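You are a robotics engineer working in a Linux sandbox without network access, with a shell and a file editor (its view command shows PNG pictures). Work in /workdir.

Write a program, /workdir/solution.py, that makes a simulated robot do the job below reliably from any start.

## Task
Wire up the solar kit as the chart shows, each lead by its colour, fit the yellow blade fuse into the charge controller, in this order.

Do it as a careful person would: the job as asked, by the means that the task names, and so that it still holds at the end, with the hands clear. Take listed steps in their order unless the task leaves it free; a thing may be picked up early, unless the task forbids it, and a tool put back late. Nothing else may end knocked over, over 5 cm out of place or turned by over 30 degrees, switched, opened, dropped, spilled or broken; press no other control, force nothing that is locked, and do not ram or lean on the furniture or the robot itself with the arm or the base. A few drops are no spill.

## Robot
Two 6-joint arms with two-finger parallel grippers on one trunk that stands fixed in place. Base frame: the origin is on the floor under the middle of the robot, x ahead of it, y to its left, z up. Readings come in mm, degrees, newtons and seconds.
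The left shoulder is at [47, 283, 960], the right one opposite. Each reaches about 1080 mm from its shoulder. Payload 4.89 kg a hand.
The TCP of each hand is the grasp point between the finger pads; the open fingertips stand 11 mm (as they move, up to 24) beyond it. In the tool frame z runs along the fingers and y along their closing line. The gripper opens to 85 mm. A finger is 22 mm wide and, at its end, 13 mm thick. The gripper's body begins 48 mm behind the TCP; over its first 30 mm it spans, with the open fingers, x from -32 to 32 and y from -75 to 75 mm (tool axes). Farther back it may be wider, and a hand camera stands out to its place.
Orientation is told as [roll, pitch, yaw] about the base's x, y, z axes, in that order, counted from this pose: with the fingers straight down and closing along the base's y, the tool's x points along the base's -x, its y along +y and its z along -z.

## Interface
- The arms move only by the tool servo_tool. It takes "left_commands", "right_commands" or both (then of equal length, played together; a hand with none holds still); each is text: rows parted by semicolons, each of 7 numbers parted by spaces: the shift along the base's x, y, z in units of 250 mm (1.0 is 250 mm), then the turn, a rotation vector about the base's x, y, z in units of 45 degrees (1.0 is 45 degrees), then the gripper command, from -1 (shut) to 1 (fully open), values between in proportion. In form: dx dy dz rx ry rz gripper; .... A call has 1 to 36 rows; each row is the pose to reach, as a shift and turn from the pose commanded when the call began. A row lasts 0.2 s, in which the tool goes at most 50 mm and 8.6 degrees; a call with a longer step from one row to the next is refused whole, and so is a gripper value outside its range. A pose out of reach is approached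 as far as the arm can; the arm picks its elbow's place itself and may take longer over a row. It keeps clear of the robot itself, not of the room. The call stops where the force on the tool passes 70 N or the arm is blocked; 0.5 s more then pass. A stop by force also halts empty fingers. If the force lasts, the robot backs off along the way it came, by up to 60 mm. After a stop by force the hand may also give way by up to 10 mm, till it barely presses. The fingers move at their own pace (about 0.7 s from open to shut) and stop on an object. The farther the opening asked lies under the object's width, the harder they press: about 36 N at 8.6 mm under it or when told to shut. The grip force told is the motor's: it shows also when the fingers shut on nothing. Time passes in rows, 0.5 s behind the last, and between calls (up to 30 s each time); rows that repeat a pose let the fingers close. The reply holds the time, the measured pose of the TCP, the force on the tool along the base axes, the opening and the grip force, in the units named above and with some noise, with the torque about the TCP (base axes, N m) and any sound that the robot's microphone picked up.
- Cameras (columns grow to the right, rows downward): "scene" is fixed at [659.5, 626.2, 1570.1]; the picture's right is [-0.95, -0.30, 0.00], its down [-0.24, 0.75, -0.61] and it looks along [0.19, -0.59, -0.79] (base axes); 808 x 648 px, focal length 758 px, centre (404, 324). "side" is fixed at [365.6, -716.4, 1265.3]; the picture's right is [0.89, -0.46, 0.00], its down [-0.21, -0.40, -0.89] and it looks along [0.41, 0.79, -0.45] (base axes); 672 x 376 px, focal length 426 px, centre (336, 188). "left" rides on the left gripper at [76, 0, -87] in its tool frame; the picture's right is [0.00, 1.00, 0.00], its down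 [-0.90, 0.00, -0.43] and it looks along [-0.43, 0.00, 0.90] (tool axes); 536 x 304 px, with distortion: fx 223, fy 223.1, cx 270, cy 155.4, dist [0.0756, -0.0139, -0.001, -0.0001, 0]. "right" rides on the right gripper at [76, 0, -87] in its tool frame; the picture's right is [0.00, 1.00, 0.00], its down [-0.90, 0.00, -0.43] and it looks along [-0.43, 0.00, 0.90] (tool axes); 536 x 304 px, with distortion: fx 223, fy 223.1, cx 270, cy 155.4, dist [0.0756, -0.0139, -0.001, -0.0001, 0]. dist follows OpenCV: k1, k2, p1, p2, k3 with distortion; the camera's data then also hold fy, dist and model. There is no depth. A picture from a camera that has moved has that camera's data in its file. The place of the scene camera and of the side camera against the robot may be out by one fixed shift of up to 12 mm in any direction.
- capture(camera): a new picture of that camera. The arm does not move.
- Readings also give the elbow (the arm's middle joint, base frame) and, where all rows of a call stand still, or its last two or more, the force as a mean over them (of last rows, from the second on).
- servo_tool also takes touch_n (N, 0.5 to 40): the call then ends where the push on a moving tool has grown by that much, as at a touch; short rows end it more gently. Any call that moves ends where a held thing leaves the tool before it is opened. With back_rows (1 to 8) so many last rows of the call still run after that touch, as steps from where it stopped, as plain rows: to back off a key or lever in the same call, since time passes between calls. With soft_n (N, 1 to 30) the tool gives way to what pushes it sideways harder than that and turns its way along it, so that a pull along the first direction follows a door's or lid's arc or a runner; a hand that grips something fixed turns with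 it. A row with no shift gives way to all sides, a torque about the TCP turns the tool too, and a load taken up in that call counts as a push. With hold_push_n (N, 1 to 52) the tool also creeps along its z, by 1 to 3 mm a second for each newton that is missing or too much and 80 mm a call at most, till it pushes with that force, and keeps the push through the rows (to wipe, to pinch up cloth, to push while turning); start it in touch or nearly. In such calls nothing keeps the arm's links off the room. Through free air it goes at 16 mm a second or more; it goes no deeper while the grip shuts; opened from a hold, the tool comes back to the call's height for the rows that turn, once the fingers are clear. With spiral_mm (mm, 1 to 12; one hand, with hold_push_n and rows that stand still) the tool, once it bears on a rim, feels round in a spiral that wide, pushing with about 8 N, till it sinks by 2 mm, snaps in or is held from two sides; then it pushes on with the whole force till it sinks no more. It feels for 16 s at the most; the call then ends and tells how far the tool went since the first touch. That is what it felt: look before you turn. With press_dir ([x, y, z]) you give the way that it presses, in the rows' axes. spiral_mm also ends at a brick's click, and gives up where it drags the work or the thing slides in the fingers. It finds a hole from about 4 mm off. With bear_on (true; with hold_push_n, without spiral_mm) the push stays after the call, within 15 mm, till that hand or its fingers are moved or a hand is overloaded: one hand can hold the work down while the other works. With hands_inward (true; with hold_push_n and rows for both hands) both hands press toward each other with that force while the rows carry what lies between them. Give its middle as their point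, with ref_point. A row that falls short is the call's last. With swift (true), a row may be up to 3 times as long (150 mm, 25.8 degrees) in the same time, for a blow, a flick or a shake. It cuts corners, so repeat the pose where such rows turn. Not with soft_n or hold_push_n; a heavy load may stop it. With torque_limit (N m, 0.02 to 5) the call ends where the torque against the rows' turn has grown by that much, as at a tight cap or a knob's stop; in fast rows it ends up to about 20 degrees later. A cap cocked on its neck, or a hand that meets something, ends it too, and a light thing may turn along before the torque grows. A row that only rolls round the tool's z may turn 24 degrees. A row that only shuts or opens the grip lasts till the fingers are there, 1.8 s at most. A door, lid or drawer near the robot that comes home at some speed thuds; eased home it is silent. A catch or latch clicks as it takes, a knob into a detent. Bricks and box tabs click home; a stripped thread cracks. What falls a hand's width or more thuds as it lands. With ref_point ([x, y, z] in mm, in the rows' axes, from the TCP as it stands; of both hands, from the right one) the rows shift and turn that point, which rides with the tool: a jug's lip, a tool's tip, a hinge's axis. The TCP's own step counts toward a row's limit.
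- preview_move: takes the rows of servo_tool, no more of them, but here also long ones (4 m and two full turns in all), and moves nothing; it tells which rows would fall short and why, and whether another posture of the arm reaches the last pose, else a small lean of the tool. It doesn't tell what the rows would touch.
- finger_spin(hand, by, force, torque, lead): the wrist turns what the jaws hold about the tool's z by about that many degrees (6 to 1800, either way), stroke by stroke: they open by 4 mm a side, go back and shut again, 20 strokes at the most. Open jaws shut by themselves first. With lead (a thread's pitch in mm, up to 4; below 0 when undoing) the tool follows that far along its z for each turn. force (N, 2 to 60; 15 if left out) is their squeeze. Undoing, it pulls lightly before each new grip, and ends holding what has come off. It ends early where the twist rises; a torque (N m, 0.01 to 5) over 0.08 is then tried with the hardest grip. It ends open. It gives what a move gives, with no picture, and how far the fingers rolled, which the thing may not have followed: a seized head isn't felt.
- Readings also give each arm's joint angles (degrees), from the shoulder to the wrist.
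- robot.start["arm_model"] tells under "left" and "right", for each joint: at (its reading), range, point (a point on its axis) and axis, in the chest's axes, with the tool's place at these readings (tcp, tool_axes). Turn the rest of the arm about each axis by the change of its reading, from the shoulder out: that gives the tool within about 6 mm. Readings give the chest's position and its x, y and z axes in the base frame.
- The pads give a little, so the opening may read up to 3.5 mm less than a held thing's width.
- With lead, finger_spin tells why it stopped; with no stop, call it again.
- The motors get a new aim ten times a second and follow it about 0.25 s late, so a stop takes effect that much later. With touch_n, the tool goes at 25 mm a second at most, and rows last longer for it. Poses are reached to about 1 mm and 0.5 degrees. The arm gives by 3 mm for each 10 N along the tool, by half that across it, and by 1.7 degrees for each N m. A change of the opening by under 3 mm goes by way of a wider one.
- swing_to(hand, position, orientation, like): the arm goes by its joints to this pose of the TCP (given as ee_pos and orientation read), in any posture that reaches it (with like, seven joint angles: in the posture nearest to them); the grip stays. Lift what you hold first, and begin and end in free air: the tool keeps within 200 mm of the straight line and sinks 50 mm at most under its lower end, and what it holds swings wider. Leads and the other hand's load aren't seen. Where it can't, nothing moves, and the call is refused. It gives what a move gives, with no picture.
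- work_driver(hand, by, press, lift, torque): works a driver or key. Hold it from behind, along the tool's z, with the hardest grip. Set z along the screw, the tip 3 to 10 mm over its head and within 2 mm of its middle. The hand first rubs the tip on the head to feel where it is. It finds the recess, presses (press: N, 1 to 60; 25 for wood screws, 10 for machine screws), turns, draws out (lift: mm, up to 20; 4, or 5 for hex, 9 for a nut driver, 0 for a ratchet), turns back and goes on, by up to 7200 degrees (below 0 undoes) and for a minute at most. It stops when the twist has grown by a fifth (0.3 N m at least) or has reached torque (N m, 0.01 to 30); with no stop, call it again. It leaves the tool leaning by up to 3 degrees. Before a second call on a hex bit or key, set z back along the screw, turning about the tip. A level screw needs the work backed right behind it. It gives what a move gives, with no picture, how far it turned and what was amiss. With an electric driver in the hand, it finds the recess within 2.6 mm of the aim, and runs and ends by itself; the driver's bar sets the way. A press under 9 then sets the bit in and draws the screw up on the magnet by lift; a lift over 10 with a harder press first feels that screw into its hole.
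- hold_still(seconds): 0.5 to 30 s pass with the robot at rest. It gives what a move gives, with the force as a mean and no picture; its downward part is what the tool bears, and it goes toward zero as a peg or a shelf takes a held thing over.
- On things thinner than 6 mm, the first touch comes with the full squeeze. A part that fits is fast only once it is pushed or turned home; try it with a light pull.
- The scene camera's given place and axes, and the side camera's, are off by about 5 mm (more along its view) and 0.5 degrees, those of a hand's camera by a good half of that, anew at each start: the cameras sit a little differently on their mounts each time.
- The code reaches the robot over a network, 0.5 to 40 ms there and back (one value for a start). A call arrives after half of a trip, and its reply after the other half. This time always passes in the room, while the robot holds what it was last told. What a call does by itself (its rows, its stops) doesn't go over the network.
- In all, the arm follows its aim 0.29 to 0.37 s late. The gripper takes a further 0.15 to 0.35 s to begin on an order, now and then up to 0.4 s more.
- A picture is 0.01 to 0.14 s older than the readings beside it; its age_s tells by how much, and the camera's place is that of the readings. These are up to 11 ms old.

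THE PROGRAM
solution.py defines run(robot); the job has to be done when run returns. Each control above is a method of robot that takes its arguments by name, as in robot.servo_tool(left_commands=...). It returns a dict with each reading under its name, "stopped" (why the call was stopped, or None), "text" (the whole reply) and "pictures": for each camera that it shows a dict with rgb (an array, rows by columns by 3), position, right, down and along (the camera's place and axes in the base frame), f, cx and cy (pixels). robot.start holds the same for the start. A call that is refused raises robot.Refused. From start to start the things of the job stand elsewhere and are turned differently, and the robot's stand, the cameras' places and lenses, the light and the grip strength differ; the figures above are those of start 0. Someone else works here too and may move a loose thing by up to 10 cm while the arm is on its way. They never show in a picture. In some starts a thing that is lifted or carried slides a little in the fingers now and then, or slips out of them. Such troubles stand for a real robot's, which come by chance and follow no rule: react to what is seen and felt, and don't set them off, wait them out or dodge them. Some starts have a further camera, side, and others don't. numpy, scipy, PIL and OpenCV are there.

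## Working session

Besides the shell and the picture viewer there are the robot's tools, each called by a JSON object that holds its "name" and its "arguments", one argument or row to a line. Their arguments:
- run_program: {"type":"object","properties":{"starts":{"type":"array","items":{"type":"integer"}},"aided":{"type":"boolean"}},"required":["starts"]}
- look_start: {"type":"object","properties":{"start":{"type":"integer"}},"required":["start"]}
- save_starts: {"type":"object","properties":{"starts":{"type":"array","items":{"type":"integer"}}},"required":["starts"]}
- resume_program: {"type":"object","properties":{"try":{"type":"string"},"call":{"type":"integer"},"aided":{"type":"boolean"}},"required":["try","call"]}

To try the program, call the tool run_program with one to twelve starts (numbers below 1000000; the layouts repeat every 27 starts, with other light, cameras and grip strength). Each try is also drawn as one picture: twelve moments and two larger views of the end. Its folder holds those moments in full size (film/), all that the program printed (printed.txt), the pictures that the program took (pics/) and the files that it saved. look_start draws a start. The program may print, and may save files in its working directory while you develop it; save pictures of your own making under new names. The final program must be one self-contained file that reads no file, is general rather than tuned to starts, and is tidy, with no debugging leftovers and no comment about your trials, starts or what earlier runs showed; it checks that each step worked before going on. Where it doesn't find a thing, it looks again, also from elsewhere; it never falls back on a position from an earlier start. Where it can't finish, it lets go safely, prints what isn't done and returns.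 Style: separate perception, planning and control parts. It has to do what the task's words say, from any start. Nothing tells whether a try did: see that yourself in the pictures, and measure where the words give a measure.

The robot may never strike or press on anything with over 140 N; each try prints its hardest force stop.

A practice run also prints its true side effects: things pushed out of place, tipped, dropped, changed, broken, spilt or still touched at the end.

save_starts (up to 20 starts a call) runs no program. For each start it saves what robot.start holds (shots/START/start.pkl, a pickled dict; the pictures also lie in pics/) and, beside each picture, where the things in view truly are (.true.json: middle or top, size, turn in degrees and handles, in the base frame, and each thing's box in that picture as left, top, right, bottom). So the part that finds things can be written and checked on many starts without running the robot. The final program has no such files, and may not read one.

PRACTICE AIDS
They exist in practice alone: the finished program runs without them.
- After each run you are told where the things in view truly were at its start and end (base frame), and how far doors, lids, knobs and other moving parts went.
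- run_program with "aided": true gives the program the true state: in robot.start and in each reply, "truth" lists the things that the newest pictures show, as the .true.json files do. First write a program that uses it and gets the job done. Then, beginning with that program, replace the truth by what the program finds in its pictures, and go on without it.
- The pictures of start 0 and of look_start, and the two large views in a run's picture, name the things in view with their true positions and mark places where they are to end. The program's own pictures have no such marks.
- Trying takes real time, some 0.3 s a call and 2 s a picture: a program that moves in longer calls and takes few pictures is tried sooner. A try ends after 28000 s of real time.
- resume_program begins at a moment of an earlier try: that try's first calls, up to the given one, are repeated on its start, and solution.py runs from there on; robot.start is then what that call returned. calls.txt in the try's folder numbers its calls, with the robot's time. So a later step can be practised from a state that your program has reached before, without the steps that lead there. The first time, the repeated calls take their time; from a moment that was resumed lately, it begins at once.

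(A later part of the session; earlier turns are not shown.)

```bash
cd /workdir; cat src/60_job.py
```

```text
# ======================================================================================
# The job
# ======================================================================================

class Survey:
    """Finds the fixed parts, reads the chart and calibrates the hand cameras."""

    # (distance, heading, tilt, roll) of the looks at the controller's sockets
    CALIBRATION_LOOKS = ((190, 0, 38, 0), (200, 35, 30, 0), (200, 0, 20, 22), (200, 0, 20, -22), (200, -35, 30, 0))

    def __init__(self, arms):
        self.arms, self.space = arms, arms.space
        self.overviews = []

    def find_kit(self):
        frame = self._find_controller()
        self.space.update(Kit(frame))
        views = [view for hand in HANDS for look in self.CALIBRATION_LOOKS
                 for view in self.arms.view(hand, frame.to_world((0, 0, SOCKET_HEIGHT)), *look)]
        kit = Kit(calibrate(views, frame))
        kit.sockets.update({("controller", port): mouth for port, mouth in zip(PORTS, port_mouths(kit.frame))})
        self._find_devices(kit)
        self.space.update(kit)
        self._locate_sockets(kit)
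        self.space.update(kit)
        return kit

    def _overview(self, ahead, spread):
        """One look with each hand, from high up."""
        views = self.arms.view_both([vec(ahead, y, BENCH_HEIGHT + 20) for y in (spread, -spread)], 420, 25)
        self.overviews += views
        return views

    def _find_controller(self):
        for ahead, spread in ((880, 220), (880, 420), (960, 180), (760, 250)):
            for holder in filter(lambda found: found is not None, map(find_holder, self._overview(ahead, spread))):
                guess = level_pose(holder - HOLDER_TOP + 8 * UP, 0.0)
                for distance, tilt in ((200, 40), (270, 32)):
                    for view in self.arms.view(None, guess.to_world((0, 0, SOCKET_HEIGHT)), distance, 0, tilt):
                        frame = find_controller(view, guess)
                        if frame is not None:
                            return frame
        raise Setback("the charge controller was not found")

    def _find_devices(self, kit):
        for offset in (None, 300, -300, 480, -480):
            if offset is not None:
                self.overviews += self.arms.view(None, kit.frame.to_world((0, offset, 20)), 340, 0, 35)
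            places = find_devices(self.overviews, kit.frame)
            if places is not None:
                kit.sockets.update({(device, device): place for device, place in places.items()})
                return
        raise Setback("not all four devices were found")

    def _locate_sockets(self, kit):
        views = []
        for device in sorted(PORTS, key=lambda name: kit.sockets[name, name][1]):
            guess, mouth = kit.sockets[device, device], None
            for distance, heading, tilt in ((160, 0, 40), (160, 25, 35), (160, -25, 35), (130, 0, 48), (200, 0, 25)):
                views += self.arms.view(None, guess, distance, heading, tilt)
                mouth = locate_socket([view for view in views if np.linalg.norm(view.pose.p - guess) < 270], kit.frame, guess)
                if mouth is not None:
                    break
            if mouth is None:
                raise Setback(f"the {device}'s socket was not found")
            kit.sockets[device, device] = mouth

    def read_wiring(self, kit):
        """The lead colour for each port."""
        for offset, distance, heading, tilt in ((0, 400, 0, 55), (80, 380, 10, 48), (-80, 380, -10, 48), (0, 480, 0, 42)):
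            for view in self.arms.view(None, kit.frame.to_world((280, offset, 125)), distance, heading, tilt):
                wiring = read_chart(view, kit.frame)
                trace("chart", wiring)  #DEV
                if wiring is not None:
                    return wiring
        raise Setback("the chart could not be read")


class Bench:
    """Keeps track of the loose things, and looks for them where they are not as last seen."""

    def __init__(self, arms, kit):
        self.arms, self.kit = arms, kit
        self.things = []
        self.table = None
        self.fuse_on_table = True

    def take_stock(self, loose):
        """Look over the whole table, for the rest and for the things of these colours."""
        frame = self.kit.frame
        views = [view for x, tilt in ((-180, -6), (-50, 12))
                 for view in self.arms.view_both(frame.to_world([(x, 240, 0), (x, -240, 0)]), 310, tilt)]
        if self.table is None:
            self.kit.table_front = find_table_front(views[:2], frame) or self.kit.table_front
        self.table = TableMap(views, self.kit, loose)
        colours = (*loose, "wood")
        self.things = [thing for thing in self.things if thing.colour not in colours or thing.kind == "fuse" and not self.fuse_on_table]
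        self.things += distinct([thing for view in views for colour in colours
                                 for thing in self._sight(view, colour, frame.to_world((-100, 0, 0)), (460, 1300))])

    def known(self, kind, colour):
        return [thing for thing in self.things if (thing.kind, thing.colour) == (kind, colour)]

    def note(self, old, place):
        """The thing has been moved to the place, or has left the table if there is none."""
        self.things = [thing for thing in self.things if thing.name != old.name or thing.distance(old.pose.p) > 15]
        if place is not None:
            self.things.append(replace(old, pose=place))

    def note_landing(self, plug, point):
        """The lead has been hoisted by this plug, and its other plug set down under the point."""
        self.things = [thing for thing in self.things if thing.name != plug.name]
        self.things.append(replace(plug, pose=level_pose(vec(*point[:2], self.kit.table + HALF_HEIGHT["plug"]), 0.0)))

    def find(self, kind, colour):
        """Fresh sightings of such things, and of the others of their colour, from the first place that has one."""
        self.fuse_on_table |= kind == "fuse"
        for spot, distance in self._search_spots(kind, colour):
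            for view in self.arms.view(None, spot, distance):
                seen = self._sight(view, colour, spot)
                wanted = [thing for thing in seen if thing.kind == kind]
                if wanted and wanted[0].trust < 0.9:
                    seen = self._look_closer(wanted[0], seen)
                    wanted = [thing for thing in seen if thing.kind == kind]
                if wanted:
                    self.things = [thing for thing in self.things if thing.name != wanted[0].name
                                   or kind == "plug" and thing.distance(view.pose.p) > 200] + wanted
                    return wanted, seen
        raise Missing(f"no {colour} {kind} was found")

    def _look_closer(self, thing, seen):
        for view in self.arms.view(None, thing.pose.p, 215):
            return self._sight(view, thing.colour, thing.pose.p)
        return seen

    def _search_spots(self, kind, colour):
        """(place, distance) of the looks to take: where last seen, then all over the table and between the devices."""
        frame = self.kit.frame
        known = [thing.pose.p for thing in self.known(kind, colour)]
        if len(known) == 2 and np.linalg.norm(known[0] - known[1]) < 120:
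            known = [np.mean(known, axis=0)]
        grid = [frame.to_world((x, y, 0)) for x in (-60, -220) for y in (0, 260, -260)]
        grid.sort(key=lambda spot: np.linalg.norm(spot - (known or [frame.p])[0]))
        edges = sorted(y + side * DEVICE_BOXES[device][0][1][1] for (device, _), mouth in self.kit.sockets.items()
                       for y in [0.0 if device == "controller" else frame.to_local(mouth)[1]] for side in (-1, 1))
        gaps = sorted({round((a + b) / 2) for a, b in itertools.pairwise(edges) if 20 < b - a < 75}, key=abs)
        return ([(spot, 215) for spot in known] + [(spot, 290) for spot in grid]
                + [(frame.to_world((50, y, 0)), 280) for y in gaps]
                + [(frame.to_world((-150, y, 0)), 320) for y in (500, -500)])

    def _sight(self, view, colour, centre, size=(400, 560)):
        fuse_too = colour == "yellow" and self.fuse_on_table
        things = find_things(view, self.kit, colour, centre, size, fuse_too)
        things = distinct(things + (find_on_controller(view, self.kit) if fuse_too else []))
        trace("sight", [(t.name, t.pose.p, round(t.pose.heading), round(t.match, 2), round(t.trust, 2)) for t in things])  #DEV
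        return things

    def check_sockets(self):
        """Look at the plugs that were seated, and forget those that are seen to have come out."""
        views = []
        for socket in sorted(self.kit.seated, key=lambda socket: self.kit.sockets[socket][1]):
            mouth, colour = self.kit.sockets[socket], self.kit.seated[socket]
            near = [view for view in views[-1:] if abs(view.pose.p[1] - mouth[1]) < 110]
            fresh = (view for heading in (0, 30, -30) for view in self.arms.view(None, mouth, 190, heading, 25))
            verdicts = []
            for view in itertools.chain(near, fresh):
                views.append(view)
                verdicts.append(socket_filled(view, self.kit, socket, colour))
                if verdicts[-1] or verdicts.count(False) == 2:
                    break
            if False in verdicts and not any(verdicts):
                print(f"Setback: the {colour} plug has come out of the {socket[0]}")
                trace("SETBACK not seated", socket)  #DEV
                del self.kit.seated[socket]


class Job:
    TRIES = 8          # steps for each plug, and for the fuse
    ROUNDS = 3         # of wiring and checking

    def __init__(self, robot):
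        self.arms = Arms(robot, Space(robot.start))
        self.kit = self.wiring = self.bench = self.planner = self.skills = self.rest_home = None
        self.fuse_fitted = False
        JOB[:] = [self]  #DEV

    def prepare(self):
        self.arms.width = dict.fromkeys(HANDS, 28.0)
        survey = Survey(self.arms)
        self.kit = survey.find_kit()
        trace("frame", self.kit.frame.p, "%.2f" % self.kit.frame.heading, {k[0][:3]: v for k, v in self.kit.sockets.items() if k[0] != "controller"})  #DEV
        self.wiring = survey.read_wiring(self.kit)
        self.planner = Planner(self.arms.space, self.kit)
        self.skills = Skills(self.arms, self.planner)
        self.bench = Bench(self.arms, self.kit)
        self.bench.take_stock(COLOURS)
        self.rest_home = next((rest.pose for rest in self.bench.known("rest", "wood")), None)

    def handle(self, kind, colour, plan_for, settled=lambda thing: False, tries=TRIES):
        """Find a thing and bring it step by step to its goal, looking anew after each step or setback."""
        for _ in range(tries):
            plan = None
            self.arms.space.update(self.kit, self.bench.known("fuse", "yellow") if kind != "fuse" and not self.bench.fuse_on_table else [])
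            try:
                things, seen = self.bench.find(kind, colour)
                things = [thing for thing in things[:2 if kind == "plug" else 1] if not settled(thing)]
                if not things:
                    return True
                thing, plan = self._choose(things, seen, plan_for)
                trace("plan", thing.name, thing.pose.p, plan and (plan.action, plan.grasp.thing.kind, "%.0f" % plan.cost, plan.grasp.hand, tuple(round(v, 1) for v in plan.grasp.style), plan.place and (plan.place.p, round(plan.place.heading)), plan.socket, plan.descent and plan.descent[0].p))  #DEV
                if plan is None:
                    self._draw_out(thing)
                elif self._carry_out(thing, plan, [other for other in seen if other is not thing]):
                    return True
            except Missing as missing:
                print(f"Setback: {missing}")
                trace("SETBACK", missing)  #DEV
                return False
            except Setback as setback:
                print(f"Setback: {setback}")
                trace("SETBACK", setback)  #DEV
                if plan is not None and not isinstance(setback, Moved):
                    self.planner.failures[plan.grasp.family] += 1
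                self._recover()
        return False

    def _choose(self, things, seen, plan_for):
        """(thing, plan) that is cheapest; a thing that is seen badly is a second choice."""
        things = sorted(things, key=lambda thing: self.kit.frame.to_local(thing.pose.p)[0])
        best, best_cost = (things[0], None), math.inf
        for thing in things:
            handicap = 20.0 * max(0.0, 0.9 - min(thing.trust, thing.match))
            if handicap < best_cost:
                plan = plan_for(thing, Clutter(thing, self.kit, [other for other in seen if other is not thing]))
                if plan is not None and plan.cost + handicap < best_cost:
                    best, best_cost = (thing, plan), plan.cost + handicap
        return best

    def _carry_out(self, thing, plan, neighbours):
        """Do one planned step. True if the thing has then reached its goal."""
        skills = self.skills
        skills.pinch(skills.close_in(plan.grasp, neighbours))
        if plan.action == "slide":
            skills.slide(plan.place)
        else:
            skills.lift()
            if plan.descent:
                skills.hoist(plan.descent)
                self.bench.note_landing(thing, plan.descent[0].p)
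            if plan.action == "carry":
                skills.set_down(plan.place)
            elif plan.socket:
                skills.plug_in(plan.socket)
            else:
                skills.fit_fuse()
        self.bench.note(thing, plan.place and plan.place @ plan.grasp.thing.pose.inverse() @ thing.pose)
        return plan.action == "fit" or plan.descent is not None

    def _draw_out(self, thing):
        way = self.planner.dragging(thing)
        if way is None:
            raise Missing(f"the {thing.name} is out of the hands' reach")
        self.skills.drag(*way)
        self.bench.note(thing, thing.pose.shifted(way[2]))

    def _recover(self):
        """After a setback, put down what is still in the hand and note where it should be looked for."""
        skills = self.skills
        if skills.grasp is None:
            return
        hand, thing, opening = skills.grasp.hand, skills.grasp.thing, skills.grasp.opening
        now = self.arms.pose(hand) @ skills.held
        place = self.planner.resting_place(thing, now, [other for other in self.bench.things if other.distance(thing.pose.p) > 15])
        try:
            if skills.holding():
                skills.set_down(place)
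            else:
                place = level_pose(vec(*now.p[:2], place.p[2]), now.heading)
        except Setback as setback:
            print(f"Setback: {setback}")
            trace("SETBACK in recovery", setback)  #DEV
        if skills.grasp is not None:
            skills.grasp = None
            self.arms.grip(hand, opening)
        self.bench.note(thing, place)

    def stow_fuse(self):
        """Lay the fuse on the controller, where no lead can cover it or sweep it away."""
        self.bench.fuse_on_table = not self.handle(
            "fuse", "yellow", lambda fuse, clutter: self.planner.for_fuse(fuse, clutter, fit=False),
            settled=lambda fuse: fuse.underside > self.kit.table + CASE_HEIGHT / 2)

    def open_sockets(self, port):
        return [socket for socket in ((port, port), ("controller", port)) if socket not in self.kit.seated]

    def connect(self, port):
        """Plug in what is still loose of the port's lead."""
        colour, sockets = self.wiring[port], self.open_sockets(port)
        if len(sockets) == 2:
            self.handle("plug", colour, functools.partial(self.planner.for_first_plug, table=self.bench.table, sockets=sockets))
        sockets = self.open_sockets(port)
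        if len(sockets) == 1:
            self.handle("plug", colour, functools.partial(self.planner.for_second_plug, socket=sockets[0]))

    def lay_aside(self, port, ports):
        others = [other for other in ports if other != port]
        self.handle("plug", self.wiring[port],
                    functools.partial(self.planner.for_laying_aside, table=self.bench.table, ports=others), tries=4)

    def wire_loose_leads(self):
        """Wire the leads that have both plugs loose, laying aside first what is in their way."""
        ports, laid_aside = [port for port in PORTS if len(self.open_sockets(port)) == 2], []
        while ports:
            self.bench.take_stock([self.wiring[port] for port in ports])
            plugs = {port: [plug.pose.p for plug in self.bench.known("plug", self.wiring[port])] for port in ports}
            port, obstacle = Sequence(self.kit, self.wiring, self.bench.table, plugs).next_step(laid_aside)
            trace("order", port, obstacle)  #DEV
            if obstacle is None:
                self.connect(port)
                ports.remove(port)
            else:
                self.lay_aside(obstacle, ports)
                laid_aside.append(obstacle)

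    def wire(self):
        for _ in range(self.ROUNDS):
            for port in PORTS:
                if len(self.open_sockets(port)) == 1:
                    self.connect(port)
            self.wire_loose_leads()
            self.restore_rest()
            self.bench.check_sockets()
            if self.wired:
                return

    @property
    def wired(self):
        return not any(map(self.open_sockets, PORTS))

    def restore_rest(self):
        """Put the fuse rest back if the leads have swept it aside."""
        def in_place(rest):
            trace("rest off by %.0f %.0f" % (rest.distance(self.rest_home.p), wrap(2 * (rest.pose.heading - self.rest_home.heading)) / 2))  #DEV
            return rest.distance(self.rest_home.p) < 35 and abs(wrap(2 * (rest.pose.heading - self.rest_home.heading))) < 40

        if self.rest_home is not None:
            self.handle("rest", "wood", functools.partial(self.planner.for_rest, home=self.rest_home), settled=in_place)

    def fit_fuse(self):
        self.fuse_fitted = self.handle("fuse", "yellow", functools.partial(self.planner.for_fuse, fit=True))

    def withdraw(self):
        for hand in HANDS:
            try:
                self.arms.travel({hand: self.arms.space.parking(hand)})
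            except Setback as setback:
                print(f"Setback: {setback}")

    def undone(self):
        """What is left of the job, in words."""
        if self.wiring is None:
            return ["the whole job"]
        plugs = [f"the {self.wiring[port]} lead's plug in the {device}" for port in PORTS
                 for device, _ in self.open_sockets(port)]
        return plugs + ([] if self.fuse_fitted else ["the fuse"])


def run(robot):
    job = Job(robot)
    try:
        job.prepare()
        job.stow_fuse()
        job.wire()
        for _ in range(job.ROUNDS):
            if job.wired and not job.fuse_fitted:
                job.fit_fuse()
        for y in (200, -200): job.arms.view(None, job.kit.frame.to_world((-100, y, 0)), 330, 0, 0)  #DEV
    except Setback as setback:
        print(f"Given up: {setback}")
    job.withdraw()
    undone = job.undone()
    print("Not done: " + "; ".join(undone) if undone else "Done: the kit is wired and the fuse is fitted.")
```

```bash
cd /workdir; cat src/50_arms.py src/52_skills.py
```

```text
# ======================================================================================
# Control
# ======================================================================================

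class Arms:
    """Moves the hands and keeps their latest readings and the poses last commanded."""

    MOST_ROWS = 36
    ROW_TURN = 8.0

    def __init__(self, robot, space):
        self.robot, self.space, self.reading = robot, space, robot.start
        self.aim = {hand: self.pose(hand) for hand in HANDS}
        self.width = {hand: 0.0 if self.reading[hand + "_grasp_force"] > 5 else self.opening(hand) for hand in HANDS}
        self.cameras = {}

    def pose(self, hand):
        return Pose(vec(*self.reading[hand + "_ee_pos"]),
                    turn("xyz", self.reading[hand + "_orientation"]) @ FINGERS_DOWN)

    def opening(self, hand):
        return float(np.clip(self.reading[hand + "_opening"], 0.0, 85.0))

    def force(self, hand):
        return vec(*self.reading[hand + "_ft_force"])

    def heard_catch(self):
        return any(sound in str(self.reading.get("heard", "")) for sound in ("snap", "click"))

    def _call(self, rows, **options):
        """One servo call; rows holds a list of poses for each hand that moves. Returns why it stopped."""
        commands = {}
        for hand, poses in rows.items():
            aim, grip = self.aim[hand], np.clip(self.width[hand] / 42.5 - 1, -1, 1)
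            numbers = [np.r_[(pose.p - aim.p) / 250, to_rotvec(pose.R @ aim.R.T) / 45, grip] for pose in poses]
            commands[hand + "_commands"] = "; ".join(" ".join(f"{n:.5f}" for n in row) for row in numbers)
        try:
            self.reading = self.robot.servo_tool(**commands, **options)
        except self.robot.Refused as refusal:
            raise Setback(f"a move was refused: {refusal}") from refusal
        for hand, poses in rows.items():
            strayed = np.linalg.norm(self.pose(hand).p - poses[-1].p) > 25
            gave_way = self.reading["stopped"] or "hold_push_n" in options
            self.aim[hand] = self.pose(hand) if gave_way or strayed else poses[-1]
        return self.reading["stopped"]

    def _rows(self, hand, waypoints, pace):
        """Poses one row apart along the waypoints, with a gentle start and end; pace is mm a row."""
        poses = self.space.path(hand, [self.aim[hand], *waypoints], pace / 12)
        efforts = [max(np.linalg.norm(b.p - a.p) / pace, np.linalg.norm(to_rotvec(b.R @ a.R.T)) / self.ROW_TURN)
                   for a, b in itertools.pairwise(poses)]
        done = np.cumsum([0.0] + efforts)
        for count in itertools.count(1):
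            steps = np.minimum(0.3 * np.minimum(np.arange(1, count + 1), np.arange(count, 0, -1)), 0.9)
            if steps.sum() >= done[-1]:
                marks = np.cumsum(steps)[:-1] * done[-1] / steps.sum()
                return [poses[index] for index in np.searchsorted(done, marks)] + [poses[-1]]

    def follow(self, routes, pace=48.0, rest=2, **options):
        """Take each hand along its waypoints, then rest for some rows. Returns why it stopped early."""
        rows = {hand: self._rows(hand, waypoints, pace) for hand, waypoints in routes.items()}
        count = max(map(len, rows.values())) + rest
        rows = {hand: poses + poses[-1:] * (count - len(poses)) for hand, poses in rows.items()}
        for first in range(0, count, self.MOST_ROWS):
            stopped = self._call({hand: poses[first:first + self.MOST_ROWS] for hand, poses in rows.items()}, **options)
            if stopped:
                return stopped
        return None

    def move(self, hand, *waypoints, **options):
        stopped = self.follow({hand: waypoints}, **options)
        if stopped:
            raise Setback(f"the {hand} hand was stopped: {stopped}")

    def travel(self, goals, load=(), **options):
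        """Take each hand to its goal by a route that keeps clear of the kit."""
        for hand in goals:
            if self.space.gap(hand, self.aim[hand], self.opening(hand), 0.6 * HOVER_HEIGHT) < 0.3:
                self.follow({hand: [backed_off(self.aim[hand])]}, pace=20.0, rest=0)
        routes = {hand: self.space.route(hand, self.aim[hand], goal, max(self.opening(hand), self.width[hand]), load)
                  for hand, goal in goals.items()}
        if None in routes.values():
            raise Setback("there is no clear way for the hand")
        stopped = self.follow(routes, **options)
        if stopped:
            raise Setback(f"a hand was stopped on its way: {stopped}")

    def work_at(self, hand, goal, **options):
        """Take the hand to the goal, with the other hand parked out of its way."""
        other = HANDS[1 - HANDS.index(hand)]
        parking = self.space.parking(other)
        goals = {hand: goal}
        if np.linalg.norm(self.aim[other].p - parking.p) > 30:
            side = math.copysign(1.0, parking.p[1])
            goals[other] = parking
            if side * self.aim[other].p[1] - max(side * goal.p[1], side * self.aim[hand].p[1]) < 330:
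                self.travel({other: goals.pop(other)}, rest=0)
        self.travel(goals, **options)

    def view(self, hand, target, distance, heading=0.0, tilt=0.0, roll=0.0):
        """Look at the target with this hand, or the nearer one. Returns a list of one view, or none."""
        nearest = sorted(HANDS, key=lambda h: abs(self.space.arms[h].base[1] - target[1])
                         + 0.1 * np.linalg.norm(self.aim[h].p - target))
        for hand in [hand] if hand else nearest:
            goal = self.space.viewpoint(hand, target, distance, heading, tilt, roll, self.width[hand])
            if goal is not None:
                self.work_at(hand, goal, rest=4)
                return [self.look(hand)]
        return []

    def view_both(self, targets, distance, tilt):
        """One look with each hand, both at once; a hand that cannot see its target stays out of it."""
        goals = {hand: self.space.viewpoint(hand, target, distance, 0.0, tilt, 0.0, self.width[hand])
                 for hand, target in zip(HANDS, targets)}
        self.travel({hand: goal or self.space.parking(hand) for hand, goal in goals.items()}, rest=4)
        return [self.look(hand) for hand in HANDS if goals[hand]]

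    def settle(self, hand, goal):
        """Wait till the hand has come to rest, and take out what error is left."""
        self.move(hand, goal, pace=20.0, rest=3)
        self.aim[hand] = self.pose(hand)
        if np.linalg.norm(self.aim[hand].p - goal.p) > 0.5:
            self.move(hand, goal, pace=20.0)

    def probe(self, hand, goal, touch, pace=4.0):
        """Go slowly toward the goal. True if the hand touched something on the way."""
        return bool(self.follow({hand: [goal]}, pace=pace, rest=1, touch_n=touch))

    def press(self, hand, poses, direction, force, **options):
        """Go through the poses, one a row, while pushing with that force."""
        self._call({hand: poses}, hold_push_n=force, press_dir=list(map(float, direction)), **options)

    def hold(self, hand, rows=3):
        self._call({hand: [self.aim[hand]] * rows})

    def grip(self, hand, width):
        self.width[hand] = width
        self.hold(hand)

    def look(self, hand):
        picture = self.robot.capture(camera=hand)["pictures"][hand]
        if hand not in self.cameras:
            self.cameras[hand] = Camera(picture)
        return View(self.cameras[hand], picture, self.pose(hand), self.opening(hand))


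class Skills:
    """What one hand does with one thing. Each skill checks itself and raises Setback if it failed."""

    SNAG = 6.0      # the pull that stops a hand which moves a lead

    def __init__(self, arms, planner):
        self.arms, self.planner, self.kit = arms, planner, planner.kit
        self.grasp = None      # of the thing now in a hand
        self.held = None       # its pose in the tool frame

    @property
    def load(self):
        return (self.held.to_world(self.grasp.thing.extent),)

    def close_in(self, grasp, neighbours):
        """Hover over the thing and look again; returns the grasp made to fit what is seen."""
        arms, hand, thing = self.arms, grasp.hand, grasp.thing
        arms.width[hand] = grasp.opening
        arms.work_at(hand, backed_off(grasp.pose), rest=3)
        if thing.kind == "lead":
            return grasp
        fresh = refit(thing, arms.look(hand), self.kit, neighbours)
        trace("refit", fresh.pose.p - thing.pose.p, "m%.2f t%.2f" % (fresh.match, fresh.trust))  #DEV
        if fresh.trust > 0.3 and fresh.match < 0.33:
            raise Moved(f"the {thing.name} is no longer where it was")
        return Grasp(hand, fresh, grasp.style)

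    def pinch(self, grasp):
        """Come down over the thing by touch, and shut the fingers on it."""
        arms, hand, thing = self.arms, grasp.hand, grasp.thing
        by_touch = thing.kind == "lead" or 5 < thing.underside - self.kit.table < CASE_HEIGHT - 5
        arms.settle(hand, backed_off(grasp.pose, 20.0))
        if arms.probe(hand, backed_off(grasp.pose, -4.0 * by_touch), 3.0):
            short = arms.pose(hand).p[2] - grasp.pose.p[2]
            trace("touch short %.1f" % short)  #DEV
            if short > max(HIGHEST_BITE[thing.kind] - grasp.style.height, 1.5):
                arms.move(hand, backed_off(grasp.pose))
                raise Setback(f"the fingers met something above the {thing.name}")
            arms.move(hand, arms.aim[hand].shifted(0.6 * UP))
        self.held = grasp.held.shifted((grasp.pose.p - arms.pose(hand).p) @ grasp.pose.R * vec(1, 0, 1))
        arms.grip(hand, 0.0)
        self.grasp = grasp
        opening = arms.opening(hand)
        # A wide grip may have caught another lead as well, so it is only a second choice.
        if not self.holding() or opening > grasp.width + 2.0 and not self.planner.failures[grasp.family]:
            self.let_go()
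            raise Setback(f"the fingers shut to {opening:.1f} mm on the {thing.name}")

    def lift(self):
        hand = self.grasp.hand
        self.arms.move(hand, backed_off(self.arms.aim[hand]), pace=25.0, rest=0)
        self.check_grip()

    def holding(self):
        """Whether the opening fits the thing; a plug may also be held across its corners."""
        widest = self.grasp.width * math.sqrt(2) if self.grasp.thing.kind == "plug" else self.grasp.width
        return max(self.grasp.width - 3.5, 1.0) < self.arms.opening(self.grasp.hand) < widest + 2.0

    def check_grip(self):
        if not self.holding():
            raise Setback(f"the {self.grasp.thing.name} slipped out of the fingers")

    def carry(self, goal, rest=2):
        """Take the held thing to the goal. A lead that snags stops the hand before a seated plug is pulled out."""
        options = {"touch_n": self.SNAG} if self.grasp.thing.kind == "plug" else {}
        self.arms.travel({self.grasp.hand: goal}, self.load, pace=32.0, rest=rest, **options)
        self.check_grip()

    def hoist(self, descent):
        """Lift the held plug till its lead hangs free of all others, then lay the lead down on top of them."""
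        arms, hand = self.arms, self.grasp.hand
        ascent = arms.space.ascent(hand, arms.aim[hand])
        if ascent is None:
            raise Setback(f"there is no room to lift the {self.grasp.thing.colour} lead")
        arms.move(hand, *ascent, descent[0], pace=32.0, rest=8, touch_n=self.SNAG)
        arms.move(hand, *descent[1:], pace=32.0, rest=0, touch_n=self.SNAG)
        self.check_grip()

    def swing_out(self, socket):
        """Raise the lead's loose plug and bring it round in front, so that the slack bows away from the devices."""
        frame, start = self.kit.frame, self.arms.aim[self.grasp.hand]
        aside = frame.to_local((start.p + self.kit.sockets[socket]) / 2)[1]
        turned = self.planner.plugging_pose(self.grasp.hand, self.held, socket).R
        for goal in (start.shifted(70 * UP), Pose(frame.to_world((-210, aside, 160)), turned)):
            if self.arms.space.gap(self.grasp.hand, goal, PLUG_WIDTH) > self.arms.space.TRAVEL_GAP:
                self.carry(goal, rest=0)

    def let_go(self):
        hand, opening = self.grasp.hand, self.grasp.opening
        self.grasp = None
        self.arms.grip(hand, opening)
        self.arms.move(hand, backed_off(self.arms.aim[hand]), pace=25.0, rest=0)

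    def set_down(self, place):
        """Lower the held thing at the place till it touches, and let go."""
        arms, hand = self.arms, self.grasp.hand
        pose = place @ self.held.inverse()
        self.carry(backed_off(pose), rest=0)
        arms.move(hand, pose.shifted(20 * UP), pace=20.0)
        if arms.probe(hand, pose.shifted(-1.0 * UP), 2.5):
            arms.move(hand, arms.aim[hand].shifted(0.7 * UP), rest=0)
        self.let_go()

    def slide(self, place):
        """Draw the held thing along the table to the place, and let go."""
        arms, hand = self.arms, self.grasp.hand
        start = arms.aim[hand].shifted(2 * UP)
        arms.follow({hand: [start, place @ self.grasp.thing.pose.inverse() @ start]}, pace=5.0, touch_n=self.SNAG)
        self.let_go()

    def plug_in(self, socket):
        arms, hand, inward = self.arms, self.grasp.hand, self.kit.frame.R[:, 0]
        home = self.planner.plugging_pose(hand, self.held, socket)
        if home is None:
            raise Setback(f"the {self.grasp.thing.name} sits too badly in the fingers")
        if self.grasp.thing.colour in self.kit.seated.values():
            self.swing_out(socket)
        ready = home.shifted(-19 * inward)
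        self.carry(home.shifted(45 * UP - 45 * inward), rest=0)
        arms.move(hand, ready.shifted(8 * UP - 6 * inward), ready, pace=20.0, rest=0)
        if not self._insert(home, ready, self.kit.sockets[socket], 15.0, (-12, -24, 12)):
            arms.move(hand, home.shifted(45 * UP - 60 * inward), pace=15.0)
            raise Setback(f"the {self.grasp.thing.name} would not go into its socket")
        self.kit.seated[socket] = self.grasp.thing.colour
        self.let_go()

    def fit_fuse(self):
        arms, hand = self.arms, self.grasp.hand
        home = self.planner.fitting_pose(hand, self.held)
        if home is None:
            raise Setback("the fuse sits too badly in the fingers")
        self.carry(home.shifted(45 * UP), rest=0)
        ready = home.shifted((BLADE_LENGTH + 9) * UP)
        if not self._insert(home, ready, self.kit.frame.to_world(HOLDER_TOP), 25.0, (9, -9)):
            arms.move(hand, home.shifted(45 * UP), pace=15.0)
            raise Setback("the fuse would not go into its holder")
        self.let_go()

    def _insert(self, home, ready, mouth, force, rocks):
        """Push the held thing in; feel for the opening if it meets the rim. True once it is heard to catch."""
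        arms, hand, direction = self.arms, self.grasp.hand, unit(home.p - ready.p)
        for search, rim_depth in ((4.0, -6.5), (9.0, math.inf)):
            arms.settle(hand, ready)
            self.check_grip()
            trace_hold(self, home)  #DEV
            arms.probe(hand, home.shifted(0.6 * force * direction), force, pace=2.5)
            trace("push to", (arms.pose(hand).p - home.p), arms.reading.get("heard"))  #DEV
            if not arms.heard_catch() and (arms.pose(hand).p - home.p) @ direction < rim_depth:
                arms.press(hand, [arms.aim[hand]] * 5, direction, 1.2 * force, spiral_mm=search)
                trace("spiral to", (arms.pose(hand).p - home.p), arms.reading.get("heard"))  #DEV
            if arms.heard_catch() or self._rock(mouth, direction, force, rocks):
                return True
            arms.look(hand)  #DEV
            self.check_grip()
            arms.move(hand, arms.aim[hand].shifted(((ready.p - arms.aim[hand].p) @ direction) * direction), pace=6.0, rest=0)
        return False

    def _rock(self, mouth, direction, force, angles):
        """A thing that sits aslant in the fingers binds. Rock it about the mouth till it is heard to catch."""
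        arms, hand, now = self.arms, self.grasp.hand, 0.0
        for goal in (*angles, 0.0):
            start, steps = arms.aim[hand], np.arange(3.0, abs(goal - now) + 1, 3.0) * np.sign(goal - now)
            poses = list(itertools.takewhile(
                lambda pose: arms.space.gap(hand, pose.shifted(-4 * direction), self.grasp.width, 18.0) > 0.5,
                (start.turned(step * start.R[:, 1], mouth) for step in steps)))
            if poses:
                now += steps[len(poses) - 1]
                arms.press(hand, poses, direction, force)
                trace("rock to", now, arms.pose(hand).p - mouth, arms.reading.get("heard"))  #DEV
                if arms.heard_catch():
                    return True
        return False

    def drag(self, hand, pose, shift):
        """Press the shut fingertips lightly on a thing and draw it along the table."""
        arms = self.arms
        arms.width[hand] = 0.0
        arms.work_at(hand, backed_off(pose, 90.0))
        if arms.probe(hand, backed_off(pose, 8.0), 5.0, pace=5.0):
            arms.move(hand, backed_off(pose, 90.0), pace=20.0)
            raise Setback("the hand met something on its way down")
        if arms.probe(hand, pose.shifted(-4 * UP), 2.0, pace=2.0):
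            arms.follow({hand: [arms.aim[hand].shifted(shift)]}, pace=6.0, hold_push_n=3.0, press_dir=[0, 0, -1])
        arms.move(hand, backed_off(arms.aim[hand], 90.0), pace=25.0)
```

```bash
cd /workdir; cat src/42_grasps.py src/44_plans.py src/46_sequence.py
```

```text
# --- Grasps ---------------------------------------------------------------------------

class Style(NamedTuple):
    """How the hand sits on a thing that lies flat."""
    spin: float      # the hand's heading less the thing's: a multiple of 90
    skew: float      # further spin, which the closing fingers pass on to the thing
    tilt: float
    roll: float
    along: float     # how far ahead of the thing's middle the fingertips are, in the hand's heading
    spare: float     # opening beyond the thing's width
    rise: float      # the fingertips' height over the surface

    @property
    def height(self):
        """The height on the thing's side from which the pads bite."""
        return self.rise + (self.spare / 2 + 13) * abs(math.sin(math.radians(self.roll)))


def styles(highest, **options):
    """The combinations of the options, each given as {value: cost}, as (cost, style)."""
    choices = itertools.product(*(options[name].items() for name in Style._fields))
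    priced = [(sum(cost for _, cost in choice), Style(*(value for value, _ in choice))) for choice in choices]
    return sorted((cost, style) for cost, style in priced
                  if style.height <= highest and not (style.roll and (abs(style.tilt) > 25 or abs(style.along) > 2)))


def end_on_styles(over, half_width):
    """Pinches on a thing's two ends, above what sticks out of them; they need no room at its sides."""
    priced = styles(99, spin={90: 6, 270: 6}, skew={0: 0}, tilt={25: 0, 15: 1, 38: 2}, roll={0: 0},
                    along={-1: 0, -4: 1, -7: 3}, spare={12: 0}, rise={0: 0})

    def rise(style):
        tilt = math.radians(style.tilt)
        return over - max(11 * math.cos(tilt) - style.along - half_width, 0) * math.tan(tilt)

    return [(cost, style._replace(rise=max(rise(style), 2.0))) for cost, style in priced]


HIGHEST_BITE = {"plug": 7.0, "fuse": 5.0, "rest": 10.0, "lead": 5.0}
PLUGGING_STYLES = styles(5.5, spin={0: 0}, skew={0: 0, 12: 3, -12: 3, 24: 12, -24: 12}, tilt={25: 0, 15: 2, 35: 3, 5: 5},
                         roll={0: 0, 10: 8, -10: 8}, along={-2: 0, -7: 4, 2: 5}, spare={14: 0, 7: 4}, rise={1.5: 0, 4.6: 4})
FITTING_STYLES = styles(1.0, spin={180: 0}, skew={0: 0}, tilt={-55: 0, -48: 2}, roll={0: 0}, along={-4: 0},
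                        spare={12: 0, 8: 3}, rise={0.8: 0})
MOVING_STYLES = {
    "plug": sorted(end_on_styles(11.0, 3.7) + styles(
        5.5, spin={0: 0, 180: 2}, skew={0: 0, 20: 5, -20: 5}, tilt={15: 0, 30: 2, 0: 1, -15: 2, -30: 4},
        roll={0: 0, 10: 5, -10: 5}, along={0: 0, -12: 4, 12: 4}, spare={14: 0, 7: 4}, rise={1.5: 0, 4.6: 4})),
    "fuse": sorted(end_on_styles(5.6, 11.0) + styles(
        4.6, spin={0: 0, 180: 0}, skew={0: 0}, tilt={15: 0, 30: 2, 0: 1, -15: 1, -30: 3},
        roll={0: 0, 8: 5, -8: 5}, along={0: 0, -8: 3, 8: 3}, spare={14: 0, 8: 3}, rise={1.2: 0, 4.5: 6})),
    "rest": styles(9, spin={0: 0, 90: 0, 180: 0, 270: 0}, skew={0: 0}, tilt={10: 0, 25: 1, -10: 1, -25: 3}, roll={0: 0},
                   along={0: 0, -14: 3, 14: 3}, spare={14: 0, 8: 3}, rise={6.5: 0}),
    "lead": styles(1, spin={0: 0, 180: 0}, skew={0: 0, 20: 3, -20: 3}, tilt={0: 0, 15: 1, -15: 1, 30: 4, -30: 4},
                   roll={0: 0}, along={0: 0}, spare={14: 0, 8: 2}, rise={0.0: 0}),
}


def backed_off(pose, height=HOVER_HEIGHT):
    """The pose drawn back along the fingers till it is about that much higher."""
    return pose.shifted(-pose.R[:, 2] * height / max(-pose.R[2, 2], 0.8))


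@dataclass
class Grasp:
    hand: str
    thing: Thing
    style: Style

    def __post_init__(self):
        self.width = self.thing.size[0 if self.style.spin % 180 else 1]
        self.opening = self.width + self.style.spare
        self.pose = self._tool_pose(self.style)

    @property
    def family(self):
        """Grasps of one family are alike enough to fail for the same reason."""
        return self.thing.kind, self.style.spin, *np.round(self.thing.pose.p[:2] / 25)

    def held(self):
        """The thing's pose in the tool frame, once the fingers have shut and squared it."""
        square = self.style._replace(skew=0, roll=0, rise=self.style.height)
        return self._tool_pose(square).inverse() @ self.thing.pose

    def _tool_pose(self, style):
        pose = self.thing.pose
        axes = tool_axes(pose.heading + style.spin + style.skew, style.tilt, style.roll)
        pinch = pose.p + style.along * heading_vector(pose.heading + style.spin)
        drop = 11 * abs(axes[2, 0]) + (self.opening / 2 + 13) * abs(axes[2, 1])
        tip = vec(*pinch[:2], self.thing.underside + style.rise + drop)
        across = unit(axes[:, 1] * vec(1, 1, 0))
        tip += across * ((pinch + 3 * UP - tip) @ axes[:, 1]) / (across @ axes[:, 1])
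        return Pose(tip - fingertip_reach(self.width) * axes[:, 2], axes)

    def crowding(self, clutter):
        """The cost of what lies where the fingertips land, and where they sweep as they shut."""
        def filled(layer, inner, outer, below):
            x, y, back = np.meshgrid(np.linspace(-11, 11, 8), np.linspace(inner, outer, 6), (0, 10))
            strip = np.column_stack([x.ravel(), y.ravel(), fingertip_reach(self.width) - back.ravel()])
            points = self.pose.to_world(np.vstack([strip, strip * vec(1, -1, 1)]))
            return min(1.0, 16 * (clutter.sheet.read(layer, points) * (points[:, 2] - self.thing.underside < below)).mean())

        side, inner, outer = self.width / 2, self.opening / 2, self.opening / 2 + 13.5
        landing, sweep = (2, 6) if self.style.rise > 4 else (8, 22) if self.thing.kind != "lead" else (30, 30)
        return (45 * filled(clutter.raised, side, outer, 19) + landing * filled(clutter.flat, inner, outer, 9)
                + sweep * filled(clutter.flat, side, inner, 12))


def can_enter(space, hand, pose, opening, margin=2.0):
    """Whether the hand can come down along its fingers to this pose."""
    return all(space.gap(hand, backed_off(pose, share * HOVER_HEIGHT), opening, -1.0) >= margin
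               for share in (0.0, 1.0, 0.25, 0.5, 0.75))


def grasps_by_cost(space, thing, priced_styles, hands, more_cost, limit):
    """The grasps that the hands can make, cheapest first, as (cost, grasp)."""
    hands = sorted(hands, key=lambda hand: abs(space.arms[hand].base[1] - thing.pose.p[1]))
    margin = 2.0 if thing.underside < space.frame.p[2] + 30 else 0.3
    waiting = []
    for number, (cost, style) in enumerate([*priced_styles, (limit, None)]):
        while waiting and waiting[0][0] <= min(cost, limit):
            total, _, grasp = heapq.heappop(waiting)
            yield total, grasp
        if cost >= limit:
            return
        for rank, hand in enumerate(hands):
            grasp = Grasp(hand, thing, style)
            if can_enter(space, hand, grasp.pose, grasp.opening, margin):
                tight = max(0.0, 6 - space.gap(hand, grasp.pose, grasp.opening, -1.0))
                heapq.heappush(waiting, (cost + rank + tight + more_cost(grasp), (number, rank), grasp))


# --- What to do with a thing ----------------------------------------------------------

@dataclass
class Plan:
    """One step for a thing: "fit" it where it belongs, or "carry" or "slide" what is grasped to the place.

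    With a descent, the plug's whole lead is first hoisted clear of the table and then laid down anew.
    """
    cost: float
    action: str
    grasp: Grasp
    place: Pose = None
    socket: tuple = None
    descent: list = None


def cheapest(*plans):
    return min(filter(None, plans), key=lambda plan: plan.cost, default=None)


class Planner:
    DETOUR = 13.0          # the cost of setting a thing down and taking it anew
    TUG = 24.0             # the cost of drawing a plug out by its lead
    RETRY = 14.0           # the cost of a grasp like one that has failed
    LIMIT = 80.0
    LAID_SPAN = (350.0, 480.0)     # between the plugs of a lead that is laid down straight

    def __init__(self, space, kit):
        self.space, self.kit = space, kit
        self.failures = Counter()

    def plugging_pose(self, hand, held, socket):
        """The tool's pose with the held plug home in the socket, rolled as little as can be; else None."""
        seat = self.kit.seat(socket)
        for roll in (0, 12, -12, 24, -24):
            pose = Pose(seat.p, seat.R @ turn("x", roll)) @ held.inverse()
            steps = (pose, pose.shifted(-25 * seat.R[:, 0]), backed_off(pose, 25), backed_off(pose))
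            if all(self.space.gap(hand, step, PLUG_WIDTH + 12) >= 2.0 for step in steps):
                return pose
        return None

    def fitting_pose(self, hand, held):
        """The tool's pose with the held fuse home in its holder; None if the hand cannot get there."""
        for heading in (0, 180):
            pose = self.kit.fuse_seat(heading) @ held.inverse()
            if all(self.space.gap(hand, pose.shifted(up * UP), FUSE_WIDTH) > 0 for up in (12, 45)):
                return pose
        return None

    def for_first_plug(self, plug, clutter, table, sockets):
        """Hoist the lead by this plug, lay its other plug down in the open, and fit this one in either socket."""
        @functools.cache
        def laying(hand, socket):
            end = self.kit.sockets[socket] - 80 * self.kit.frame.R[:, 0]
            onward = np.sum([self.kit.sockets[other] - self.kit.sockets[socket] for other in sockets], axis=0)
            costs = self._landing_costs(plug, table, end) + np.where((self._spots - end) @ onward > 0, 0, np.inf)
            return self._cheapest_descent(hand, costs[None], [end])

        def finish(grasp):
            ways = [(laying(grasp.hand, socket), socket) for socket in sockets
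                    if self.plugging_pose(grasp.hand, grasp.held, socket) is not None]
            return cheapest(*(Plan(way[0], "fit", grasp, socket=socket, descent=way[2]) for way, socket in ways if way))

        return self._for_plug(plug, clutter, finish)

    def for_second_plug(self, plug, clutter, socket):
        """Fit the loose plug of a lead whose other plug is seated."""
        def finish(grasp):
            return self.plugging_pose(grasp.hand, grasp.held, socket) and Plan(0.0, "fit", grasp, socket=socket)

        return self._for_plug(plug, clutter, finish)

    def for_laying_aside(self, plug, clutter, table, ports):
        """Hoist the lead and lay it out straight: off the other loose leads, and clear of the ports' future Vs."""
        spots, loose = self._spots, [colour for colour in table.loose if colour != plug.colour]
        covered = np.max([np.maximum(70 - self.kit.clearance(port, spots), 0) for port in ports], axis=0)
        crowded = self._spot_costs(plug, table)
        ends = [index for index in range(0, len(spots), 5) if crowded[index] < 12]
        costs = []
        for index in ends:
            line = spots[:, None] + np.linspace(0, 1, 25)[:, None] * (spots[index] - spots)[:, None]
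            costs.append(self._landing_costs(plug, table, spots[index]) + crowded[index]
                         + 0.6 * np.minimum(covered, covered[index]) + 0.1 * np.maximum(covered, covered[index])
                         + 0.8 * np.maximum(45 - table.room(loose, line).min(axis=1), 0))
        laying = functools.cache(lambda hand: self._cheapest_descent(hand, np.array(costs), spots[ends]))

        def finish(grasp):
            if laying(grasp.hand) is None:
                return None
            cost, end, descent = laying(grasp.hand)
            place = level_pose(end + HALF_HEIGHT["plug"] * UP, heading_of(end - descent[0].p))
            fits = can_enter(self.space, grasp.hand, place @ grasp.held.inverse(), grasp.opening)
            return Plan(cost, "carry", grasp, place, descent=descent) if fits else None

        return self._for_plug(plug, clutter, finish)

    def for_fuse(self, fuse, clutter, fit):
        """Fit the fuse if that is asked and it lies well; else bring it onto the controller's top."""
        def fittable(grasp):
            return self.fitting_pose(grasp.hand, grasp.held) and Plan(0.0, "fit", grasp)

        def usable(place):
            on_table = place.p[2] < self.kit.table + 30
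            return on_table or self._direct(replace(fuse, pose=place), None, FITTING_STYLES, fittable) is not None

        direct = self._direct(fuse, clutter, FITTING_STYLES, fittable) if fit else None
        places = [(0.02 * abs(heading) + 0.05 * x, self._on_controller(x, y, heading))
                  for x, y in ((30, 58), (30, -58), (45, 65), (45, -65)) for heading in (40, -40, 65, -65, 95, -95)]
        places += [(cost + self.DETOUR, place) for cost, place in self._table_places(fuse, clutter)]
        return cheapest(direct, self._carrying(fuse, clutter, places, usable, direct))

    def for_rest(self, rest, clutter, home):
        """Slide the fuse rest back to where it was."""
        place = level_pose(home.p, rest.pose.heading + wrap(2 * (home.heading - rest.pose.heading)) / 2)
        for cost, grasp in self._grasps(rest, clutter, MOVING_STYLES["rest"], HANDS, self.LIMIT):
            if self._can_slide(grasp, place):
                return Plan(cost, "slide", grasp, place)
        return None

    def _for_plug(self, plug, clutter, finish):
        """The plan that finish makes of a good grasp, or a step that makes such a grasp possible."""
        def usable(place):
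            return self._direct(replace(plug, pose=place), None, PLUGGING_STYLES[:2], finish) is not None

        anchors = [self.kit.sockets[other] for other, colour in self.kit.seated.items() if colour == plug.colour]
        places = [(cost, place) for cost, place in self._table_places(plug, clutter)
                  if all(np.linalg.norm(place.p - anchor) < LEAD_LENGTH - 60 for anchor in anchors)]
        best = self._direct(plug, clutter, PLUGGING_STYLES, finish)
        best = cheapest(best, self._carrying(plug, clutter, places, usable, best))
        return cheapest(best, self._tugging(plug, clutter, best))

    def _spots(self):
        """Points of the table on which a plug may be laid."""
        grid = itertools.product(np.arange(-70, self.kit.table_front + 45, -15), np.arange(-600, 601, 15), [0.0])
        return self.kit.frame.to_world(list(grid))

    def _spot_costs(self, plug, table):
        others = [colour for colour in (*COLOURS, "wood") if colour != plug.colour]
        x = self.kit.frame.to_local(self._spots)[:, 0]
        return (0.02 * np.maximum(60 - table.room(others, self._spots), 0) ** 2
                + 0.2 * (np.maximum(x + 100, 0) + np.maximum(self.kit.table_front + 75 - x, 0)))

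    def _landing_costs(self, plug, table, end):
        """For each spot, the cost of landing a plug there with its lead running toward the end."""
        along = (end - self._spots) * vec(1, 1, 0)
        span = np.linalg.norm(along, axis=1)
        tails = self._spots[:, None] + np.arange(25, 130, 25)[:, None] * unit(along)[:, None]
        costs = self._spot_costs(plug, table) + 0.5 * np.maximum(25 - table.room(["wood"], tails).min(axis=1), 0)
        return np.where((self.LAID_SPAN[0] < span) & (span < self.LAID_SPAN[1]), costs + 0.03 * (self.LAID_SPAN[1] - span), np.inf)

    def _cheapest_descent(self, hand, costs, ends):
        """(cost, end, waypoints) of the cheapest descent that the hand can make; costs is by end and by spot."""
        reachable = [self.space.gap(hand, self.space.outstretched(hand, spot + self.space.HOIST_HEIGHT * UP), 0) > 0
                     for spot in self._spots]
        reachable_ends = [self.space.gap(hand, self.space.outstretched(hand, end + 160 * UP, 32), 0) > 0 for end in ends]
        costs = np.where(np.outer(reachable_ends, reachable), costs, np.inf)
        for end, spot in zip(*np.unravel_index(np.argsort(costs, axis=None)[:60], costs.shape)):
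            descent = np.isfinite(costs[end, spot]) and self.space.descent(hand, self._spots[spot], ends[end])
            if descent:
                return costs[end, spot], ends[end], descent
        return None

    def _grasps(self, thing, clutter, priced_styles, hands, limit):
        def more_cost(grasp):
            return grasp.crowding(clutter) + self.RETRY * self.failures[grasp.family] if clutter else 0.0

        return grasps_by_cost(self.space, thing, priced_styles, hands, more_cost, limit)

    def _direct(self, thing, clutter, priced_styles, finish):
        """The cheapest of the plans that finish makes of a grasp. Its cost leaves out what no other grasp could save."""
        style = priced_styles[0][1]
        samples = {hand: cheapest(*(finish(Grasp(hand, thing, style._replace(tilt=style.tilt + more))) for more in (0, 10)))
                   for hand in HANDS}
        hands = [hand for hand in HANDS if samples[hand]]
        best, least = None, min((samples[hand].cost for hand in hands), default=0.0)
        for cost, grasp in self._grasps(thing, clutter, priced_styles, hands, self.LIMIT):
            if best and cost >= best.cost:
                break
            plan = finish(grasp)
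            best = cheapest(best, plan and replace(plan, cost=cost + plan.cost - least))
        return best

    def _carrying(self, thing, clutter, places, usable, rival):
        """The cheapest way to set the thing down at a usable place, if that is cheaper than the rival plan."""
        best, limit = None, rival.cost - self.DETOUR if rival else self.LIMIT
        places = sorted(places, key=lambda priced: priced[0])
        is_usable = functools.cache(lambda index: usable(places[index][1]))
        for cost, grasp in itertools.islice(self._grasps(thing, clutter, MOVING_STYLES[thing.kind], HANDS, limit), 30):
            for index, (more, place) in enumerate(places):
                total = cost + more - places[0][0]
                if total >= limit:
                    break
                if can_enter(self.space, grasp.hand, place @ grasp.held.inverse(), grasp.opening, 0.3) and is_usable(index):
                    best, limit = Plan(total + self.DETOUR, "carry", grasp, place), total
                    break
        return best

    def _tugging(self, plug, clutter, rival):
        """The cheapest way to draw the plug backward by its lead, if that is cheaper than the rival plan."""
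        best, limit = None, (rival.cost if rival else self.LIMIT) - self.TUG
        shifts = [plug.pose.R @ vec(-back, aside, 0) for back in (45, 70, 95) for aside in (0, 30, -30)]
        prices = [self._cramping(plug.pose.p + shift, clutter) + 0.04 * np.linalg.norm(shift) for shift in shifts]
        for index, stretch in list(enumerate(clutter.stretches))[1::2]:
            for cost, grasp in itertools.islice(self._grasps(stretch, clutter, MOVING_STYLES["lead"], HANDS, limit), 4):
                for price, shift in sorted(zip(prices, shifts), key=lambda priced: priced[0]):
                    total = cost + 0.4 * index + 0.5 * (price - min(prices))
                    if total < limit and self._can_slide(grasp, stretch.pose.shifted(shift)):
                        best, limit = Plan(total + self.TUG, "slide", grasp, stretch.pose.shifted(shift)), total
        return best

    def _can_slide(self, grasp, place):
        end = place @ grasp.thing.pose.inverse() @ grasp.pose
        return (can_enter(self.space, grasp.hand, end, grasp.opening)
                and self.space.clear(grasp.hand, [grasp.pose, end], grasp.width, 2.0, -1.0))

    def _cramping(self, point, clutter):
        """The cost of leaving a thing at this point of the table."""
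        x = self.kit.frame.to_local(point)[0]
        return 0.4 * (max(0.0, 42 - clutter.sheet.read(clutter.room, point)) + max(0.0, x + 60)
                      + 2 * max(0.0, self.kit.table_front + 45 - x))

    def _table_places(self, thing, clutter):
        """Roomy places on the table near the thing, with it turned toward the kit, as (cost, pose)."""
        frame = self.kit.frame
        now = frame.inverse() @ thing.pose
        places = []
        for x in np.arange(-75, self.kit.table_front + 55, -25):
            for y in now.p[1] + np.arange(-300, 301, 25):
                spot = vec(x, y, HALF_HEIGHT[thing.kind])
                cost = 0.03 * np.linalg.norm(spot - now.p) + self._cramping(frame.to_world(spot), clutter)
                for swing in {round(np.clip(-now.heading, -most, most)) for most in (20, 55, 100)}:
                    if np.linalg.norm(spot - now.p) > 30 or abs(swing) > 30:
                        heading = now.heading + swing
                        places.append((cost + 0.03 * abs(heading), frame @ level_pose(spot, heading)))
        return places

    def _on_controller(self, x, y, heading):
        return self.kit.frame @ level_pose((x, y, CASE_HEIGHT + HALF_HEIGHT["fuse"]), heading)

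    def resting_place(self, thing, now, others):
        """Where to put a held thing down for a fresh grip: near where it is, clear of the kit and the others."""
        local = self.kit.frame.to_local(now.p)
        if thing.kind == "fuse" and local[0] > -30:
            return self._on_controller(30, 58, 40)
        x = np.clip(local[0], self.kit.table_front + 60, -100)
        strands = [self.kit.frame.to_local(self.kit.sockets[socket])[1] for socket in self.kit.seated]

        def cost(spot):
            point = self.kit.frame.to_world(spot)
            return (0.1 * np.linalg.norm(spot - local) + sum(max(0.0, 75 - other.distance(point)) for other in others)
                    + sum(0.3 * max(0.0, 40 - abs(spot[1] - y)) for y in strands))

        spot = min((vec(x, local[1] + aside, HALF_HEIGHT[thing.kind]) for aside in range(-100, 101, 10)), key=cost)
        return level_pose(self.kit.frame.to_world(spot), now.heading)

    def dragging(self, thing):
        """(hand, tool pose with its shut fingertips on the thing, shift) to draw it out; else None."""
        top = thing.pose.p + HALF_HEIGHT[thing.kind] * UP
        shift = -max(self.kit.frame.to_local(top)[0] + 55, 40) * self.kit.frame.R[:, 0]
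        best, best_gap = None, 1.5
        for hand, heading, tilt, roll in itertools.product(HANDS, range(-90, 91, 22), (0, 10, 20, 30), range(-30, 31, 10)):
            axes = tool_axes(heading, tilt, roll)
            points = hand_points(0) @ axes.T
            pose = Pose(top - points[points[:, 2] < points[:, 2].min() + 1].mean(axis=0), axes)
            steps = [backed_off(pose, up) for up in (0, 30, 60, 90)] + [pose.shifted(share * shift) for share in (0.3, 0.6, 1)]
            gap = math.inf
            for step in steps:
                gap = min(gap, self.space.gap(hand, step, 0), 12.0) if gap > best_gap else gap
            if gap > best_gap:
                best, best_gap = (hand, pose, shift), gap
        return best


# --- Which lead comes next ------------------------------------------------------------

class Sequence:
    """A wired lead comes down over the loose ones, and each of those must keep one plug free to be hoisted by."""

    ELBOW_ROOM = 32.0

    def __init__(self, kit, wiring, table, plugs):
        self.kit, self.wiring, self.table = kit, wiring, table
        self.plugs = plugs      # port -> where the plugs of its loose lead lie

    def next_step(self, laid_aside):
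        """(the port to wire next, the port whose lead must be laid aside first or None)"""
        ports = [port for port in self.plugs if self.kit.is_wide(port)] or list(self.plugs)
        obstacles = {port: [other for other in self._obstacles(port) if other not in laid_aside] for port in ports}
        port = min(ports, key=lambda port: (len(obstacles[port]), bool(self._on_top_of(port)), -self._least_room(port)
                                            if not obstacles[port] else self._depth(obstacles[port][0])))
        if not obstacles[port]:
            return port, None
        obstacle = obstacles[port][0]
        return port, next((upper for upper in self._on_top_of(obstacle) if upper not in laid_aside), obstacle)

    def _on_top_of(self, port):
        return [other for other in self.plugs if self.table.lies_on(self.wiring[other], self.wiring[port])]

    def _room(self, port, other):
        """The room around the other lead's freest plug once the port's lead is wired."""
        return max((min(self.kit.clearance(port, point), -self.kit.frame.to_local(point)[0])
                    for point in self.plugs[other]), default=math.inf)

    def _least_room(self, port):
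        return min((self._room(port, other) for other in self.plugs if other != port), default=0.0)

    def _obstacles(self, port):
        upper = self._on_top_of(port)
        return upper + [other for other in self.plugs
                        if other not in (port, *upper) and self._room(port, other) < self.ELBOW_ROOM]

    def _depth(self, port):
        """How far from the robot the lead's nearest plug lies."""
        return min((point @ self.kit.frame.R[:, 0] for point in self.plugs[port]), default=0.0)
```

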